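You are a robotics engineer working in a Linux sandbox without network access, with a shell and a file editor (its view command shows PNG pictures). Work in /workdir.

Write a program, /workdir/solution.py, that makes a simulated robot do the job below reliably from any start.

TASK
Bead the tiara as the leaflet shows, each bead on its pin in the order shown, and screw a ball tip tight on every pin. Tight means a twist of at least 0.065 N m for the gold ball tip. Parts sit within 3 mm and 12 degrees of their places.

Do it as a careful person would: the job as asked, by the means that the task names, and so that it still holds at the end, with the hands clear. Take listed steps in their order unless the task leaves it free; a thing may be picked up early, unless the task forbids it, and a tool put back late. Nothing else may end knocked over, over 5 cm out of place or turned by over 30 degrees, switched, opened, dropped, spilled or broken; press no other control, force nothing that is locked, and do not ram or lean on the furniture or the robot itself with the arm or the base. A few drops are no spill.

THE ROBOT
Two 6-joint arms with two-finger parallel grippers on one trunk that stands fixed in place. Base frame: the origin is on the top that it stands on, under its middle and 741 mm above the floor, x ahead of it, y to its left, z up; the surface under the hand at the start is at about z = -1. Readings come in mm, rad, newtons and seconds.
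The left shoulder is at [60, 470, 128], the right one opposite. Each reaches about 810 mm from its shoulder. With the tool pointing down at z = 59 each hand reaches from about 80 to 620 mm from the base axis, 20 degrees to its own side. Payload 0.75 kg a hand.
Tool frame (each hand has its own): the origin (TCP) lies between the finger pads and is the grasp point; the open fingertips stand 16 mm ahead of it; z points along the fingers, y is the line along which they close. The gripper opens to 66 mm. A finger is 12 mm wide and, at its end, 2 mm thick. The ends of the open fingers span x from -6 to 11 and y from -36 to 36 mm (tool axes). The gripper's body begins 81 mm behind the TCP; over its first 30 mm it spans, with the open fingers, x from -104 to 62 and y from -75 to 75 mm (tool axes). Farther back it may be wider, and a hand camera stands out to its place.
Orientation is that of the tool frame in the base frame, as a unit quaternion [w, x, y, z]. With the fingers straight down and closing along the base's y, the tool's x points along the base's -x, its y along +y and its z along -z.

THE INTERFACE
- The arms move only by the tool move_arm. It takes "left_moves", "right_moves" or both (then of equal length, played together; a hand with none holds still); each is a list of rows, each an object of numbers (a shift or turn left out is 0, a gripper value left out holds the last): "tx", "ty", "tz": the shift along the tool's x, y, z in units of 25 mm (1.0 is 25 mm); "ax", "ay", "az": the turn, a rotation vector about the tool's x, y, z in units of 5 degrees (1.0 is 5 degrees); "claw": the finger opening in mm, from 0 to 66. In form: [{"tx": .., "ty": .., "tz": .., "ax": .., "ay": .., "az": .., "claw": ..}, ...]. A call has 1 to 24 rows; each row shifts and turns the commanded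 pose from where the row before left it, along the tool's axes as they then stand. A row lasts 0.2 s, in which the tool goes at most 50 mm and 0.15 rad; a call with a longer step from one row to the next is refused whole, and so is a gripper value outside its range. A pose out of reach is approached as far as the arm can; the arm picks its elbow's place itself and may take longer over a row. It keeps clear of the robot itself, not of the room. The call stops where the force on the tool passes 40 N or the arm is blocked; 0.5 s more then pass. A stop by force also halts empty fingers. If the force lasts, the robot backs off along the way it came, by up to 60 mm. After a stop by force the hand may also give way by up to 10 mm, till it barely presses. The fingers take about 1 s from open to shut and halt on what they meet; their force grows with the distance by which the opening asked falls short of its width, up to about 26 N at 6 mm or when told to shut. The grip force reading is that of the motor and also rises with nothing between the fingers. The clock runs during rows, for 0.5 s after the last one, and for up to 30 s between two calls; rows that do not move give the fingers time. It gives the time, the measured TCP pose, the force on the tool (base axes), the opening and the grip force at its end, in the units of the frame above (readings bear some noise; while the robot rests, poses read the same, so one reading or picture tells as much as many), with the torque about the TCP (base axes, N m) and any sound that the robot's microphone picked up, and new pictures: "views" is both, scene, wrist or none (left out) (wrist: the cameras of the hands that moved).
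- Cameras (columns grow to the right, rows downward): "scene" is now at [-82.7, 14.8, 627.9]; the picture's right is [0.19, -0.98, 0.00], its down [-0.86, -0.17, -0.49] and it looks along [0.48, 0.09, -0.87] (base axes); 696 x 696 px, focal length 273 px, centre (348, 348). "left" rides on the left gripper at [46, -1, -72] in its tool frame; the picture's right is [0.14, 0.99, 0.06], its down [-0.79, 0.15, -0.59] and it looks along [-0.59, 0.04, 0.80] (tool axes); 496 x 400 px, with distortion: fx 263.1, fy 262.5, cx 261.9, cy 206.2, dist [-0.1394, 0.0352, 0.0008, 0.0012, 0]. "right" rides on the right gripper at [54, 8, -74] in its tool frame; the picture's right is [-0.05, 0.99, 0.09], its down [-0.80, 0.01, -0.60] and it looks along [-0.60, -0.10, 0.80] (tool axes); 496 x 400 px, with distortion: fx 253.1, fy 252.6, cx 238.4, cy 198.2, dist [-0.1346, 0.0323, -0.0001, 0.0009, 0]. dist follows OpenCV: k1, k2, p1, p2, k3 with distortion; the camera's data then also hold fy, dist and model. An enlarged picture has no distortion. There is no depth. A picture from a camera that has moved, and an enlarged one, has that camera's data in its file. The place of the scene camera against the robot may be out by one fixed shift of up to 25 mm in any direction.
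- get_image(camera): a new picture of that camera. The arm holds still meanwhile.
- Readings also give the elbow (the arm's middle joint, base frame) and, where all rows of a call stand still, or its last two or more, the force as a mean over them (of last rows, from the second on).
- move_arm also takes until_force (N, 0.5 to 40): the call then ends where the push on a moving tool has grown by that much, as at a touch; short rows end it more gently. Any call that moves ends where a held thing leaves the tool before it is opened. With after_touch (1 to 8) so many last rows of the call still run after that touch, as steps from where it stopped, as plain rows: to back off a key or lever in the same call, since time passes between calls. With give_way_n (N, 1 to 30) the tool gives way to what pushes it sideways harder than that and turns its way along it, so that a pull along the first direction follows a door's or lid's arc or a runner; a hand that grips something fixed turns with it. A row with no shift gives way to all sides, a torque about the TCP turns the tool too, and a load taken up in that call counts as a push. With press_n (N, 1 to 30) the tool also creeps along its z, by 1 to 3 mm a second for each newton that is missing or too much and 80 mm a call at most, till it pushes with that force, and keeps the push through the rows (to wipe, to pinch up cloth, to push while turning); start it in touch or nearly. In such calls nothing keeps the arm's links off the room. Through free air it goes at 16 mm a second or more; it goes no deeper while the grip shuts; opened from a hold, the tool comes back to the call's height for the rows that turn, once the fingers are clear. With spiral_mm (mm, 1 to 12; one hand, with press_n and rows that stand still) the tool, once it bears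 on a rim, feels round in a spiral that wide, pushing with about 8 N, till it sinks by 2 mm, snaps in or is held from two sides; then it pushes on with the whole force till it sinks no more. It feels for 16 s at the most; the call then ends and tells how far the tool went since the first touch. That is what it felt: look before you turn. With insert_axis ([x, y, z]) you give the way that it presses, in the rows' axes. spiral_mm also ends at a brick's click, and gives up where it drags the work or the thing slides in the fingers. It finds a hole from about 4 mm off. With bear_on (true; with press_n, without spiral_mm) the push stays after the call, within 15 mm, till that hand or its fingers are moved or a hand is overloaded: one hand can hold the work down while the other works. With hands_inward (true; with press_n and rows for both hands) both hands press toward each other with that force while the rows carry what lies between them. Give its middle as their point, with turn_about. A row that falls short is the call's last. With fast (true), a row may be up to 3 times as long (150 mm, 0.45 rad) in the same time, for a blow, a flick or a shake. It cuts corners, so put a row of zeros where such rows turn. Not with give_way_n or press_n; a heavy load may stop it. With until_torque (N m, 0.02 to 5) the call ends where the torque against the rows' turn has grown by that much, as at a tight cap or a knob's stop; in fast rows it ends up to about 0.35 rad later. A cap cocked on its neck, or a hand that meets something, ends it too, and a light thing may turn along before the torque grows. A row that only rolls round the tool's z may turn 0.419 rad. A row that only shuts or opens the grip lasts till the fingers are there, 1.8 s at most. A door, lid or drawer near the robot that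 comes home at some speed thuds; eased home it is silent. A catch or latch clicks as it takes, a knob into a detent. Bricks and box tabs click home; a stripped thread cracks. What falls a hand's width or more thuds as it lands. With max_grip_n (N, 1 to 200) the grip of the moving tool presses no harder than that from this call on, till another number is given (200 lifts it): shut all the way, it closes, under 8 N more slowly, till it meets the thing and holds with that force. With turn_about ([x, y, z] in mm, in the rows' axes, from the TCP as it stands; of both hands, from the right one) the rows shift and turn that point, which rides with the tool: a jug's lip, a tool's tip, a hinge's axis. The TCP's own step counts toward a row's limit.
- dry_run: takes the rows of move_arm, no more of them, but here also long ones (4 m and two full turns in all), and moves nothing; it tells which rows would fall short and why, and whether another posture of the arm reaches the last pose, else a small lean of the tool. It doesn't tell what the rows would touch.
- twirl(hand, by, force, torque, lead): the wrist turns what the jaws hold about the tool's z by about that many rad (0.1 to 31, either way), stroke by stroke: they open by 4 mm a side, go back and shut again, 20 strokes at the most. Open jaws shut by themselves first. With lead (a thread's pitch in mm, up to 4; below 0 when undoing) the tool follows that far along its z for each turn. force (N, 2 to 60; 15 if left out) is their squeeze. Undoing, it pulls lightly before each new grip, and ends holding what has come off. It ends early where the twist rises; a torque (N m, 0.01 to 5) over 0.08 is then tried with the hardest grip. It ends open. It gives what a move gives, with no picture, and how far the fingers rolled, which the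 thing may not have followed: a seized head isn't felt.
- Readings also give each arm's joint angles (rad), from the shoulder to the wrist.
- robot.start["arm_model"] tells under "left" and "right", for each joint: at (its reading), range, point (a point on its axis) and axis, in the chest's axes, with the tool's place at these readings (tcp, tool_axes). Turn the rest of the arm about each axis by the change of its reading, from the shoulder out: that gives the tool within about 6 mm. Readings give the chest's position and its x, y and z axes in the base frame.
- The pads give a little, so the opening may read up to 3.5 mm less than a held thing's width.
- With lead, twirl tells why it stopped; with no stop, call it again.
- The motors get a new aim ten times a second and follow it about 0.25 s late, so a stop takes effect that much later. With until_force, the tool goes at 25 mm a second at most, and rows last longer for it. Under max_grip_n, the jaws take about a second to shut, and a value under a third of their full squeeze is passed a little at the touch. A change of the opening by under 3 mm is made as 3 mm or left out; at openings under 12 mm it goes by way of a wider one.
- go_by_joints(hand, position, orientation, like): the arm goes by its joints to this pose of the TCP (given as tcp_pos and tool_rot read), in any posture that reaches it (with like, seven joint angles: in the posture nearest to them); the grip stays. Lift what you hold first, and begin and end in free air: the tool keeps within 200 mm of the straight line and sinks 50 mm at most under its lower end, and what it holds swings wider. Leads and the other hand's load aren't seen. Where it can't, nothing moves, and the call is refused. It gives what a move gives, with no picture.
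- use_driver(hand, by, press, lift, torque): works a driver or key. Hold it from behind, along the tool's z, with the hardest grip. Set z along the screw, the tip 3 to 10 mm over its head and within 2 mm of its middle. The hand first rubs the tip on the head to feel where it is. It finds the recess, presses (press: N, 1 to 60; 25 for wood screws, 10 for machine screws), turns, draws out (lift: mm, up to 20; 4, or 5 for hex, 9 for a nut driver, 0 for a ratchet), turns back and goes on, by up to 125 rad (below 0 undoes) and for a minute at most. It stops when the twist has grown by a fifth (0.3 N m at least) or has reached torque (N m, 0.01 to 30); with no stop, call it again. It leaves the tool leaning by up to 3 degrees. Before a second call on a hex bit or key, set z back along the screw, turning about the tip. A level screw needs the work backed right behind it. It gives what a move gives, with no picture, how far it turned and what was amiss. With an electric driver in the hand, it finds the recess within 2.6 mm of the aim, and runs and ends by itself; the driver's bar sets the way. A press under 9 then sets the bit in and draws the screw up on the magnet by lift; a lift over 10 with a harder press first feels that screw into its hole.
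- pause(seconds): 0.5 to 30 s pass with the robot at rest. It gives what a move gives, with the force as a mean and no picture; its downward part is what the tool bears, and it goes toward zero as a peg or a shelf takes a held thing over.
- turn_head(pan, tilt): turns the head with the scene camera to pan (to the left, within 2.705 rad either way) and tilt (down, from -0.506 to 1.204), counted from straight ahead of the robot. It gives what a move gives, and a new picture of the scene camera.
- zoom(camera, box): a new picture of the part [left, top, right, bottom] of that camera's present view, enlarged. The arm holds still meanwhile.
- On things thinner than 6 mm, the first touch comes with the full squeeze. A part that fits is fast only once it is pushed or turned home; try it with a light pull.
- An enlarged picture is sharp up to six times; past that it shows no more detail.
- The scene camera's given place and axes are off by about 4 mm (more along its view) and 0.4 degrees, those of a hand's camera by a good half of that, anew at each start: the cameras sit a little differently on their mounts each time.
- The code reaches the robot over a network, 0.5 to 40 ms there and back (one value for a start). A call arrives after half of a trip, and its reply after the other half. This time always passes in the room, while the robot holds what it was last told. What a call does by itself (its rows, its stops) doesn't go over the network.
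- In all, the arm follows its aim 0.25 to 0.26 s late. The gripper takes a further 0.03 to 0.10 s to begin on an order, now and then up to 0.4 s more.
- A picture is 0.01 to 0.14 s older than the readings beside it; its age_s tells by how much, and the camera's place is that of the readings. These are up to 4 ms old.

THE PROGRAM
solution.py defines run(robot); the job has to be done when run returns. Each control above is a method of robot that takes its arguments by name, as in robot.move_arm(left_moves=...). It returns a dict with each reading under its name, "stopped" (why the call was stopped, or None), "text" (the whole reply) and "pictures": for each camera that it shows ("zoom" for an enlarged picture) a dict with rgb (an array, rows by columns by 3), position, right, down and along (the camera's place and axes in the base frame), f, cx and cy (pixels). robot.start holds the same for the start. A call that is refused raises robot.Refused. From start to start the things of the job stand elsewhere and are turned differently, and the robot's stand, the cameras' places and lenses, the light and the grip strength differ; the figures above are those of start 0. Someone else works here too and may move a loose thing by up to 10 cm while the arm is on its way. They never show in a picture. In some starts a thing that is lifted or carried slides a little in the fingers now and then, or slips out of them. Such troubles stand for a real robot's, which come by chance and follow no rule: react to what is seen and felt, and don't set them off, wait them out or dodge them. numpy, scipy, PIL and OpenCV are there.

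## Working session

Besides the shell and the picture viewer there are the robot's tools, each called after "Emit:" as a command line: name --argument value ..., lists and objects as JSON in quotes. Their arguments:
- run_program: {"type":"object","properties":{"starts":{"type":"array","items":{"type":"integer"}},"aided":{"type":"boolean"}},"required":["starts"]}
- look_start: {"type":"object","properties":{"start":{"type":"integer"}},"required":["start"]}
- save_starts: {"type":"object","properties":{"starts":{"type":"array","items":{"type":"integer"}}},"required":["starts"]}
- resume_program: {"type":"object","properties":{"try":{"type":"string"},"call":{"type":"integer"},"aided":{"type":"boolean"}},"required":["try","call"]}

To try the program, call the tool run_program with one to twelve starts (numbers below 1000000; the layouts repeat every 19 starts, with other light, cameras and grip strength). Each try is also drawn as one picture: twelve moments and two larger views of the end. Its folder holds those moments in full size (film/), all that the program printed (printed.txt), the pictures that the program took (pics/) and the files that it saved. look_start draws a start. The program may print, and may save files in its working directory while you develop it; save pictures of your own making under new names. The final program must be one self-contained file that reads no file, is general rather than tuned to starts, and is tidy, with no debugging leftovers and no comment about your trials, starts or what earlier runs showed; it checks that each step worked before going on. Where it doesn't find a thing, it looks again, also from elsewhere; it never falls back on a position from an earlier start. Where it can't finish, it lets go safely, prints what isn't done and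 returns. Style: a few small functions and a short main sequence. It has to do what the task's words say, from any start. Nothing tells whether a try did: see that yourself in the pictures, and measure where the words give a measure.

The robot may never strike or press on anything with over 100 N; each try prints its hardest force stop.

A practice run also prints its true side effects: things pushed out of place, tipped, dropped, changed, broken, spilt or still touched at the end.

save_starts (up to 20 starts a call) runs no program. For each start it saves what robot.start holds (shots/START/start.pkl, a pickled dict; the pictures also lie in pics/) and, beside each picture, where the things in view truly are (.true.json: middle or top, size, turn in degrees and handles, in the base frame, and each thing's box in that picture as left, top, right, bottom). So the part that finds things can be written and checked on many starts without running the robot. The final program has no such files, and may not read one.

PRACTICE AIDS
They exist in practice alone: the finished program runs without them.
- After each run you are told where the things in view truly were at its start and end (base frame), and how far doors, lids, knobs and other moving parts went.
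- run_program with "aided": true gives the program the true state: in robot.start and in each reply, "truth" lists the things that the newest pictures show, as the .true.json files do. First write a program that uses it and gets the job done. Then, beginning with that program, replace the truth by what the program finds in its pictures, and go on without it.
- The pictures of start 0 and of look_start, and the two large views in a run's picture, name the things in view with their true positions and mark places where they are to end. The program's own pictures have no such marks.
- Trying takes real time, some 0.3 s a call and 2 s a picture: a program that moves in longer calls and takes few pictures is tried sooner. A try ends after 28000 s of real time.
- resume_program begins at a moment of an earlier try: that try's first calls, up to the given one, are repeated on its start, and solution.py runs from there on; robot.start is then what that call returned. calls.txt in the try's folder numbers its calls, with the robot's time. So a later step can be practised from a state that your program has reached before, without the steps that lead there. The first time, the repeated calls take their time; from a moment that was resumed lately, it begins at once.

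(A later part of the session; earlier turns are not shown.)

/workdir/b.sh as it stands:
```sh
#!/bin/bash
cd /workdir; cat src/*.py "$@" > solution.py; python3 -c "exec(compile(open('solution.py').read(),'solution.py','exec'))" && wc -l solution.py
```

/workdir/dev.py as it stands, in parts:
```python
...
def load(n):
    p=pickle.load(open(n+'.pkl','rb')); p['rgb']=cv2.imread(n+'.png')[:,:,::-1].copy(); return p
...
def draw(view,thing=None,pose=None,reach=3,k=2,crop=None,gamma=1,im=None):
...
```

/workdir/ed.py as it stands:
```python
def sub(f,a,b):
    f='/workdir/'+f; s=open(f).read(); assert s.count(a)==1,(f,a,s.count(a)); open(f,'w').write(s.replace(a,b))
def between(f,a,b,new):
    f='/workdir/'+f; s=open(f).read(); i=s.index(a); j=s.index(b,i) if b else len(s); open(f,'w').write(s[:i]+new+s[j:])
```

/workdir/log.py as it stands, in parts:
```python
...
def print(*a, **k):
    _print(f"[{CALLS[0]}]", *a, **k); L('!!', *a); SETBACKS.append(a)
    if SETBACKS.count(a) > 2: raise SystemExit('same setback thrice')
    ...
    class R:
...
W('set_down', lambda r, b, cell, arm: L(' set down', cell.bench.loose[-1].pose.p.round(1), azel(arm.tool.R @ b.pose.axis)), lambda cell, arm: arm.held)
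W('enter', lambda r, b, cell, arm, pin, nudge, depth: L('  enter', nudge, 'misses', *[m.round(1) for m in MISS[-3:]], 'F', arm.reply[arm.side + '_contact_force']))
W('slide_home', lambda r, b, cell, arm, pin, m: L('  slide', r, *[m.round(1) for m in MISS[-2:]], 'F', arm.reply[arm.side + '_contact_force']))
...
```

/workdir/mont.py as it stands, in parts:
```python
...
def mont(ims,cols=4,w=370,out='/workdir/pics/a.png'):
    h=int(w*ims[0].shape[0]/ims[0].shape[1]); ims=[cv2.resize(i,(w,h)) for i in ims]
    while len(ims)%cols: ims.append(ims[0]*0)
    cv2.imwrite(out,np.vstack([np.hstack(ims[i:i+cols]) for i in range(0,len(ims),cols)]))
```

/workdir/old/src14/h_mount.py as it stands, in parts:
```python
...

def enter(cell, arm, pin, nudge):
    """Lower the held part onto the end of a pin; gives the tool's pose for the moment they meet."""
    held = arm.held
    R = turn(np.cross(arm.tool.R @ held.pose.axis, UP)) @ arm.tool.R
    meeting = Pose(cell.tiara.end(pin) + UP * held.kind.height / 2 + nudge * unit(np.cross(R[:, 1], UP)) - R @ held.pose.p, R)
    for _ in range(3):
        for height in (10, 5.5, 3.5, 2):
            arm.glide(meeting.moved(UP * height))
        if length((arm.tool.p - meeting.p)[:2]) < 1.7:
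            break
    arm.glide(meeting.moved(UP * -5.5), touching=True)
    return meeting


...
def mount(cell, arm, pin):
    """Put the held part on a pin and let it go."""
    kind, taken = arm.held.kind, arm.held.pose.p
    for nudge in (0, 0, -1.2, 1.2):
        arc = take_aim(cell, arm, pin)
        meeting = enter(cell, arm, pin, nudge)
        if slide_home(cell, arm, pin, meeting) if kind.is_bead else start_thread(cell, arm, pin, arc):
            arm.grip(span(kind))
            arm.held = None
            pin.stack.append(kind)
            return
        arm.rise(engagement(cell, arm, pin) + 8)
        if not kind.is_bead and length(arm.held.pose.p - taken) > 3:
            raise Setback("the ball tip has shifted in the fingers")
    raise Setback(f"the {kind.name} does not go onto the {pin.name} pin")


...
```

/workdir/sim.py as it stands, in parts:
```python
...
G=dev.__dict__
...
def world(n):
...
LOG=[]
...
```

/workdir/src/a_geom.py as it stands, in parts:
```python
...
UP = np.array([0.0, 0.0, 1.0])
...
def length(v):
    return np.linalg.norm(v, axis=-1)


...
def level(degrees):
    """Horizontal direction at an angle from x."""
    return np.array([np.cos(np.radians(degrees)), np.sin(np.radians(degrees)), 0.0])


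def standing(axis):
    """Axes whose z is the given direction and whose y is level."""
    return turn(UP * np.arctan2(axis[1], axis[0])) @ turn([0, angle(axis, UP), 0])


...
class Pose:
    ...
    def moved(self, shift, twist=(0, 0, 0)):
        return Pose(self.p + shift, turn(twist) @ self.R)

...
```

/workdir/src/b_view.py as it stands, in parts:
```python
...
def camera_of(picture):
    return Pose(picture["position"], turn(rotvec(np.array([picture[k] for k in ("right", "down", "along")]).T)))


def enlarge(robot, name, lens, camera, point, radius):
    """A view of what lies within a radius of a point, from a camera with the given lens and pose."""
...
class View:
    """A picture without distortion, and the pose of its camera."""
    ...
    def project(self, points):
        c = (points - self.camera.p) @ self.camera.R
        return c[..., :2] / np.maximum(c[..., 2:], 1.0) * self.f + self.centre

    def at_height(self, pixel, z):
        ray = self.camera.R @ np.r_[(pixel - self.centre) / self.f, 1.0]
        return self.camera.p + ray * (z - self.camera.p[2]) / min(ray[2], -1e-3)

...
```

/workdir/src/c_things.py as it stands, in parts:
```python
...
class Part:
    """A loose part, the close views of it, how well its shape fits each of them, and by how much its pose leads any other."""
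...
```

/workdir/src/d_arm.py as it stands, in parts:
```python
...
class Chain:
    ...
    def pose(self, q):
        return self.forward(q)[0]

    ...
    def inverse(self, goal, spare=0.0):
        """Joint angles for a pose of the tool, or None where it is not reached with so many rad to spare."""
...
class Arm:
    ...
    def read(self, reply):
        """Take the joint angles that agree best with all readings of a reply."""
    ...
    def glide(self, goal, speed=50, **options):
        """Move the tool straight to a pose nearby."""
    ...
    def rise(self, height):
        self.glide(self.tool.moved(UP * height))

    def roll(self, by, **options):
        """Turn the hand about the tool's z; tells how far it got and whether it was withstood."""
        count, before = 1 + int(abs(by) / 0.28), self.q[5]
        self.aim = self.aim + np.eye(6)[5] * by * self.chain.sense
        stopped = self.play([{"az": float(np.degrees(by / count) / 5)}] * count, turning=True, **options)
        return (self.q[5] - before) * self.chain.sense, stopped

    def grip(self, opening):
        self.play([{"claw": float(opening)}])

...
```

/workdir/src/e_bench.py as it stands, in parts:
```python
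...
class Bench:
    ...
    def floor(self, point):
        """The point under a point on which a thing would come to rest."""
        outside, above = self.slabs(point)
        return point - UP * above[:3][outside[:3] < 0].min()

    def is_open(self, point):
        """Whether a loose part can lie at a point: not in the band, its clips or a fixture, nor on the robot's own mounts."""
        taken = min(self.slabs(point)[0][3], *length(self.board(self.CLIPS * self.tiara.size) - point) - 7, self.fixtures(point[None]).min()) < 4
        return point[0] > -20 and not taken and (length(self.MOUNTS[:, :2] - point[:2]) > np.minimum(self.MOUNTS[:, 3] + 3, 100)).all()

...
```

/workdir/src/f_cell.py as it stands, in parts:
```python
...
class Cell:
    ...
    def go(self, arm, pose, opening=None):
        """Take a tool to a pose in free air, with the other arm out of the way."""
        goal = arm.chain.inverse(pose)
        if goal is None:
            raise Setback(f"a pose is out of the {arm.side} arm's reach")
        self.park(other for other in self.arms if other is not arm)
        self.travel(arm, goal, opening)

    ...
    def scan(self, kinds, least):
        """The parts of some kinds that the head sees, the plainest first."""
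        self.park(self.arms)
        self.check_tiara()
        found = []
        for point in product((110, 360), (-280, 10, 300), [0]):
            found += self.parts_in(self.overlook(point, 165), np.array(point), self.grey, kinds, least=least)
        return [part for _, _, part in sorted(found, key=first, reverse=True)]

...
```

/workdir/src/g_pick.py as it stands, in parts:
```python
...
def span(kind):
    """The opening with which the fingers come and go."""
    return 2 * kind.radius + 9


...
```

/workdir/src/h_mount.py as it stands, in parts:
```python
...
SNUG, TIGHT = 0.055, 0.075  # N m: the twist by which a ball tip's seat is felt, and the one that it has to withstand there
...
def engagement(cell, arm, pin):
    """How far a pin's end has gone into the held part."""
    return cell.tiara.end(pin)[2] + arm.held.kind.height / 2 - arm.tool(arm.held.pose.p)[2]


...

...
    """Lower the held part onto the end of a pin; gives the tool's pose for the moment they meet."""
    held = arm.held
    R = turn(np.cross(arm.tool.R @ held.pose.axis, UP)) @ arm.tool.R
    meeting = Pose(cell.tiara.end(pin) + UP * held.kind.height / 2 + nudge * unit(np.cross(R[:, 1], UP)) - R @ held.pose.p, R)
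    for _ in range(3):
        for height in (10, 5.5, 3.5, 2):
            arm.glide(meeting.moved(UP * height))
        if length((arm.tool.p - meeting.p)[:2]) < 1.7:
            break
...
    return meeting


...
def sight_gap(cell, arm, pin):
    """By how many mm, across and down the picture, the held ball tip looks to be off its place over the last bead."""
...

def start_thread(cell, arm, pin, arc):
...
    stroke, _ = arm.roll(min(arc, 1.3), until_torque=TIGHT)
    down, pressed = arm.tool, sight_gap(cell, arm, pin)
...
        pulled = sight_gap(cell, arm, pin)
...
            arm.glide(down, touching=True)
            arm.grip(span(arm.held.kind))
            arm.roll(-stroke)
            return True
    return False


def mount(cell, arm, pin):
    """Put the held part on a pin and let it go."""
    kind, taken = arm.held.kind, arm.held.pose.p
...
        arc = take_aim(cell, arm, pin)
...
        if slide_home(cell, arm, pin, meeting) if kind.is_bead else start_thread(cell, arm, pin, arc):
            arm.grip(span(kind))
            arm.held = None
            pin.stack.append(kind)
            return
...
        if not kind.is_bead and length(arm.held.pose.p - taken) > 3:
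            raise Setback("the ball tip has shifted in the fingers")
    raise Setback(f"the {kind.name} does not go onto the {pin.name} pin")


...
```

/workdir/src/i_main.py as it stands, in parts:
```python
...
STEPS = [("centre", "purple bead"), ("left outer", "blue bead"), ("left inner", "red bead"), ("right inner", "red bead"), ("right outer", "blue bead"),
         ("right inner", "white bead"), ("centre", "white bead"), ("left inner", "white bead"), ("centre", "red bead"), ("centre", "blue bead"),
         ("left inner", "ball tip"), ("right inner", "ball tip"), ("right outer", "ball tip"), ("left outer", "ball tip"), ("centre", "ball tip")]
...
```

```bash
cd /workdir && python3 - <<'E'
from ed import *
s=open('src/h_mount.py').read()
i,j=s.index('def start_thread'),s.index('def mount(')
s=s[:i]+'''def start_thread(cell, arm, pin, arc):
    """Give a ball tip its first turn and try it with a light pull, in doubt with a longer one; tells whether it stayed on and was let go."""
    stroke, _ = arm.roll(min(arc, 1.3), until_torque=TIGHT)
    down, pressed = arm.tool, sight_gap(cell, arm, pin)
    for pull, give in ((6, 2.2), (12, 3.0)):
        arm.glide(down.moved(UP * pull - 1.2 * down.R[:, 0]))
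        pulled = sight_gap(cell, arm, pin)
        if length(pulled) < 3.3 and length(pulled - pressed) < give:
            arm.glide(down, touching=True)
            arm.grip(span(arm.held.kind))
            arm.roll(-stroke)
            return True
    return False


'''+s[j:]
open('src/h_mount.py','w').write(s)
sub('src/h_mount.py','def enter(cell, arm, pin, nudge):','def enter(cell, arm, pin, nudge, depth):')
sub('src/h_mount.py','arm.glide(meeting.moved(UP * -5.5), touching=True)','arm.glide(meeting.moved(UP * -depth), touching=True)')
sub('src/h_mount.py','for nudge in (0, 0, -1.2, 1.2):','for nudge, depth in ((0, 5.5), (0, 7), (-1.2, 7), (1.2, 7)):')
sub('src/h_mount.py','enter(cell, arm, pin, nudge)\n','enter(cell, arm, pin, nudge, depth)\n')
sub('src/h_mount.py','arm.rise(engagement(cell, arm, pin) + 8)','arm.rise(engagement(cell, arm, pin) + 12)')
sub('log.py','cell, arm, pin, nudge: L','cell, arm, pin, nudge, depth: L')
E
cat > te.py <<'E'
from dev import *
ims=[]
for n in (0,2,7,13,14,18):
    p=pickle.load(open(f'shots/{n}/start.pkl','rb'))['pictures']['scene']; v=View(p,camera_of(p)); im=draw(v,k=2)
    for x,c in ((-20,(0,255,0)),(-60,(0,255,255)),(-100,(0,0,255))):
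        a,b=v.project(np.array([[x,-500,-5.],[x,500,-5.]]))*2; cv2.line(im,tuple(a.astype(int).tolist()),tuple(b.astype(int).tolist()),c,1)
    ims.append(im[450:1150,150:1350])
mont(ims,cols=2,w=750)
E
python3 te.py
```

```text
(no output)
```

View /workdir/pics/a.png

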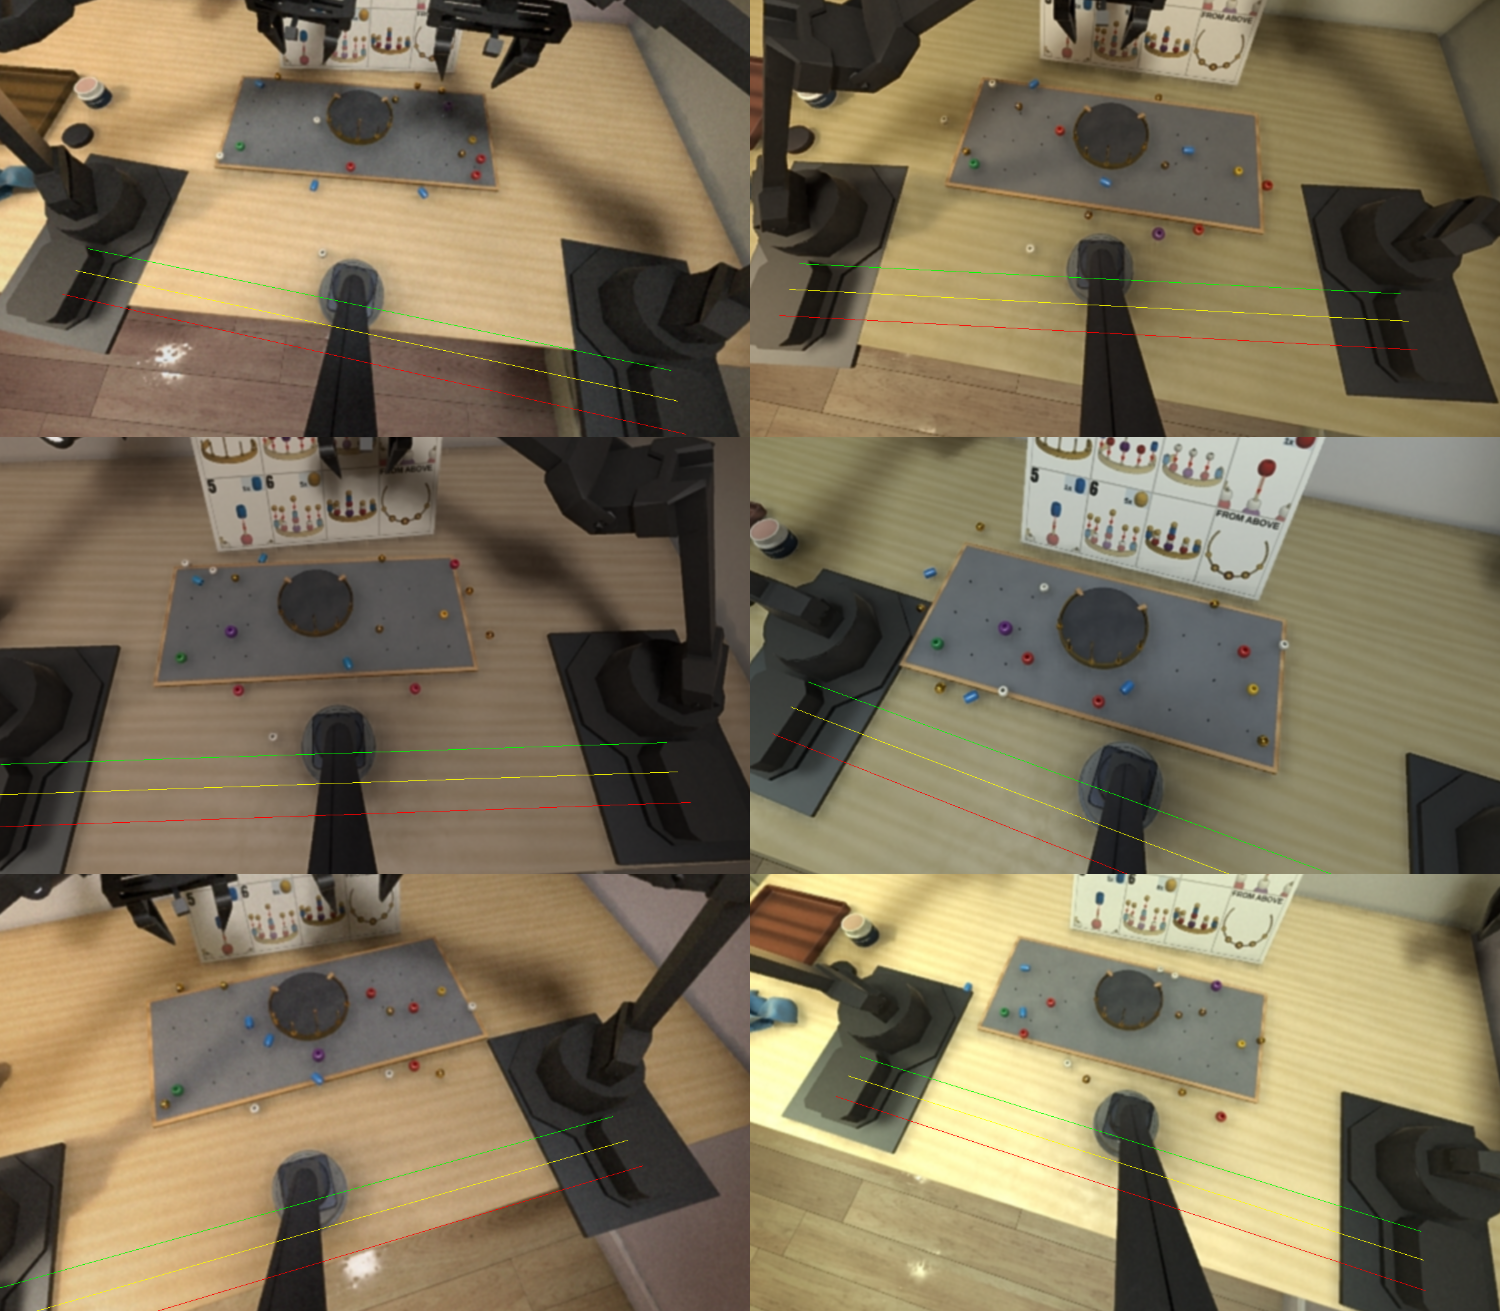

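```bash
cd /workdir && python3 - <<'E'
from ed import *
sub('src/e_bench.py','''        """Whether a loose part can lie at a point: not in the band, its clips or a fixture, nor on the robot's own mounts."""''','''        """Whether a loose part can lie at a point: on the table, but not in the band, its clips or a fixture, nor on the robot's own mounts."""
        on_table = point[0] > -110 and self.home.inverse()(point)[0] > -375''')
sub('src/e_bench.py','return point[0] > -20 and not taken','return on_table and not taken')
sub('src/f_cell.py','product((110, 360), (-280, 10, 300), [0])','product((55, 345), (-280, 10, 300), [0])')
E
cat > bk.py <<'E'
from sim import *
for n,pts in [(13,[(-22,329,0),(-22,329,1),(-50,280,1),(-40,220,1)]),(7,[(-30,130,0),(-70,120,0),(-15,-140,1),(-45,-200,1)])][int(sys.argv[1]):][:1]:
  for x,y,ly in pts:
    c=world(n); k=c.kinds['ball tip']; P={p.name:p for p in c.tiara.pins}
    for name,kk in STEPS[:14]: P[name].stack.append(c.kinds[kk])
    p=Part(k,c.bench.floor(np.array([x,y,0.]))+UP*7)
    if ly: p.pose.R=standing(level(-16))
    c.bench.loose=[q for q in c.bench.loose if q.kind.name[0] in 'gy']+[p]; LOG.clear(); t=time.time()
    try: G['fetch'](c,k,P['centre'])
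    except Exception as e: LOG.append('!!! '+repr(e)[:60])
    print(n,x,y,ly,c.bench.is_open(p.pose.p),LOG,round(time.time()-t),flush=True)
E
(timeout 100 python3 bk.py 0 & timeout 100 python3 bk.py 1; wait); python3 - <<'E'
from dev import *
import json
for n in (922,925):
    p=json.load(open(f'runs/066_start57260/pics/{n}_zoom.json')); im=cv2.imread(f'runs/066_start57260/pics/{n}_zoom.png'); p['rgb']=im; cam=camera_of(p)
class R:
    def zoom(s,camera,box): s.box=box; return {'pictures':{'zoom':p}}
lens=dict(rgb=np.zeros((696,696,3)),f=273,cx=348,cy=348); v=View(lens,cam); r=R()
for x in (55,345,360):
  for y in (10,300):
    enlarge(r,'scene',lens,cam,np.array([x,y,0.]),165); b=r.box; print(x,y,[v.at_height(np.array(q),0)[:2].round() for q in ((b[0],b[3]),(b[2],b[3]),(b[0],b[1]),(b[2],b[1]))])
E
```

```text
13 -22 329 0 True ['L24(12)', 'down[210,80,19;0]', 'L-0(7)'] 4
7 -30 130 0 True ['<sf-1,4>', '<sf-4,4>', 'L-0(11)'] 11
13 -22 329 1 True ['LX-66(10)', 'down[210,80,19;90]', 'L-60(2)', 'down[210,80,20;8]', 'L-0(7)'] 7
13 -50 280 1 True ['L-60(15)', 'down[210,80,20;8]', 'L-0(7)'] 5
13 -40 220 1 True ['L-60(15)', 'down[210,80,20;8]', 'L-0(7)'] 5
7 -70 120 0 True ['<sf-7,4>', '<sf-8,4>', '<sf-1,4>', 'L0(16)'] 20
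7 -15 -140 1 True ['R-54(5)', 'down[230,20,19;0]', 'L0(9)'] 4
7 -45 -200 1 True ['R42(16)', 'down[230,20,19;0]', 'L0(9)'] 3
55 10 [array([-92., 155.]), array([ -92., -139.]), array([239., 198.]), array([ 240., -177.])]
55 300 [array([-92., 414.]), array([-92., 119.]), array([239., 527.]), array([240., 152.])]
345 10 [array([166., 155.]), array([ 167., -140.]), array([568., 197.]), array([ 569., -177.])]
345 300 [array([166., 413.]), array([167., 119.]), array([568., 527.]), array([569., 152.])]
360 10 [array([180., 155.]), array([ 180., -140.]), array([585., 197.]), array([ 586., -177.])]
360 300 [array([180., 413.]), array([180., 119.]), array([585., 527.]), array([586., 152.])]
```

```bash
cd /workdir && cp solution.py old/final4_backup.py && ./b.sh && python3 -c "import ast,sys;ast.parse(open('solution.py').read());print('ok')" && wc solution.py && diff old/final4.py solution.py; python3 -m pyflakes solution.py 2>&1 | head
```

```text
1528 solution.py
ok
 1528 10317 79751 solution.py
703c703,704
<         """Whether a loose part can lie at a point: not in the band, its clips or a fixture, nor on the robot's own mounts."""
---
>         """Whether a loose part can lie at a point: on the table, but not in the band, its clips or a fixture, nor on the robot's own mounts."""
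>         on_table = point[0] > -110 and self.home.inverse()(point)[0] > -375
705c706
<         return point[0] > -20 and not taken and (length(self.MOUNTS[:, :2] - point[:2]) > np.minimum(self.MOUNTS[:, 3] + 3, 100)).all()
---
>         return on_table and not taken and (length(self.MOUNTS[:, :2] - point[:2]) > np.minimum(self.MOUNTS[:, 3] + 3, 100)).all()
980c981
<         for point in product((110, 360), (-280, 10, 300), [0]):
---
>         for point in product((55, 345), (-280, 10, 300), [0]):
1328c1329
< def enter(cell, arm, pin, nudge):
---
> def enter(cell, arm, pin, nudge, depth):
1338c1339
<     arm.glide(meeting.moved(UP * -5.5), touching=True)
---
>     arm.glide(meeting.moved(UP * -depth), touching=True)
1363c1364
<     """Give a ball tip its first turn and a light pull; let it go if it stays on, else turn it back. Tells which it was."""
---
>     """Give a ball tip its first turn and try it with a light pull, in doubt with a longer one; tells whether it stayed on and was let go."""
1366,1373c1367,1375
<     arm.glide(down.moved(UP * 6 - 1.2 * down.R[:, 0]))
<     pulled = sight_gap(cell, arm, pin)
<     stays_on = length(pulled) < 3.3 and length(pulled - pressed) < 2.2
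<     arm.glide(down, touching=True)
<     if stays_on:
<         arm.grip(span(arm.held.kind))
<     arm.roll(-stroke)
<     return stays_on
---
>     for pull, give in ((6, 2.2), (12, 3.0)):
>         arm.glide(down.moved(UP * pull - 1.2 * down.R[:, 0]))
>         pulled = sight_gap(cell, arm, pin)
>         if length(pulled) < 3.3 and length(pulled - pressed) < give:
>             arm.glide(down, touching=True)
>             arm.grip(span(arm.held.kind))
>             arm.roll(-stroke)
>             return True
>     return False
1379c1381
<     for nudge in (0, 0, -1.2, 1.2):
---
>     for nudge, depth in ((0, 5.5), (0, 7), (-1.2, 7), (1.2, 7)):
1381c1383
<         meeting = enter(cell, arm, pin, nudge)
---
>         meeting = enter(cell, arm, pin, nudge, depth)
1387c1389
<         arm.rise(engagement(cell, arm, pin) + 8)
---
>         arm.rise(engagement(cell, arm, pin) + 12)
python3.13: No module named pyflakes
```

```bash
cd /workdir && nproc && ls -d */ | head -30; for d in $(find . -maxdepth 2 -type d -name '06[3-6]_start*' | sort); do a=$(find $d -type f -printf '%T@\n' | sort -n | head -1); b=$(find $d -type f -printf '%T@\n' | sort -n | tail -1); echo $d $(date -d @${a%.*} +%H:%M:%S) $(date -d @${b%.*} +%H:%M:%S) birth $(stat -c %w $d | cut -c12-19) $(wc -l < $d/calls.txt) $(ls $d/pics | wc -l); done
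```

```text
2
old/
pics/
runs/
shots/
src/
start0/
./runs/063_start1941 00:00:00 09:14:29 birth 08:20:09 900 370
./runs/063_start1942 00:00:00 09:09:03 birth 08:19:37 830 368
./runs/063_start1943 00:00:00 09:08:02 birth 08:19:39 841 346
./runs/063_start1944 00:00:00 09:19:20 birth 08:19:13 1027 454
./runs/063_start1946 00:00:00 09:17:32 birth 08:19:37 990 402
./runs/063_start1947 00:00:00 09:17:41 birth 08:20:10 967 400
./runs/063_start1948 00:00:00 09:10:24 birth 08:19:12 876 354
./runs/063_start1949 00:00:00 09:21:01 birth 08:20:10 1043 434
./runs/063_start1953 00:00:00 09:07:14 birth 08:19:12 859 366
./runs/063_start1954 00:00:00 09:08:18 birth 08:20:09 846 362
./runs/063_start1955 00:00:00 09:12:34 birth 08:19:11 891 388
./runs/063_start1969 00:00:00 09:14:36 birth 08:19:40 944 406
./runs/064_start1940 00:00:00 10:13:03 birth 09:23:49 1007 368
./runs/066_start57000 00:00:00 11:13:23 birth 10:22:55 945 392
./runs/066_start57020 00:00:00 11:15:05 birth 10:23:22 958 400
./runs/066_start57040 00:00:00 11:10:28 birth 10:22:27 888 378
./runs/066_start57060 00:00:00 11:14:18 birth 10:23:21 924 376
./runs/066_start57080 00:00:00 11:07:10 birth 10:23:21 832 346
./runs/066_start57100 00:00:00 11:07:33 birth 10:22:26 854 344
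./runs/066_start57120 00:00:00 11:14:55 birth 10:23:09 929 386
./runs/066_start57140 00:00:00 11:11:31 birth 10:22:51 896 370
./runs/066_start57220 00:00:00 11:17:26 birth 10:22:28 1019 422
./runs/066_start57260 00:00:00 12:49:37 birth 10:22:55 2539 1868
./runs/066_start57280 00:00:00 11:12:16 birth 10:22:28 947 386
./runs/066_start57360 00:00:00 11:16:09 birth 10:22:54 934 394
```

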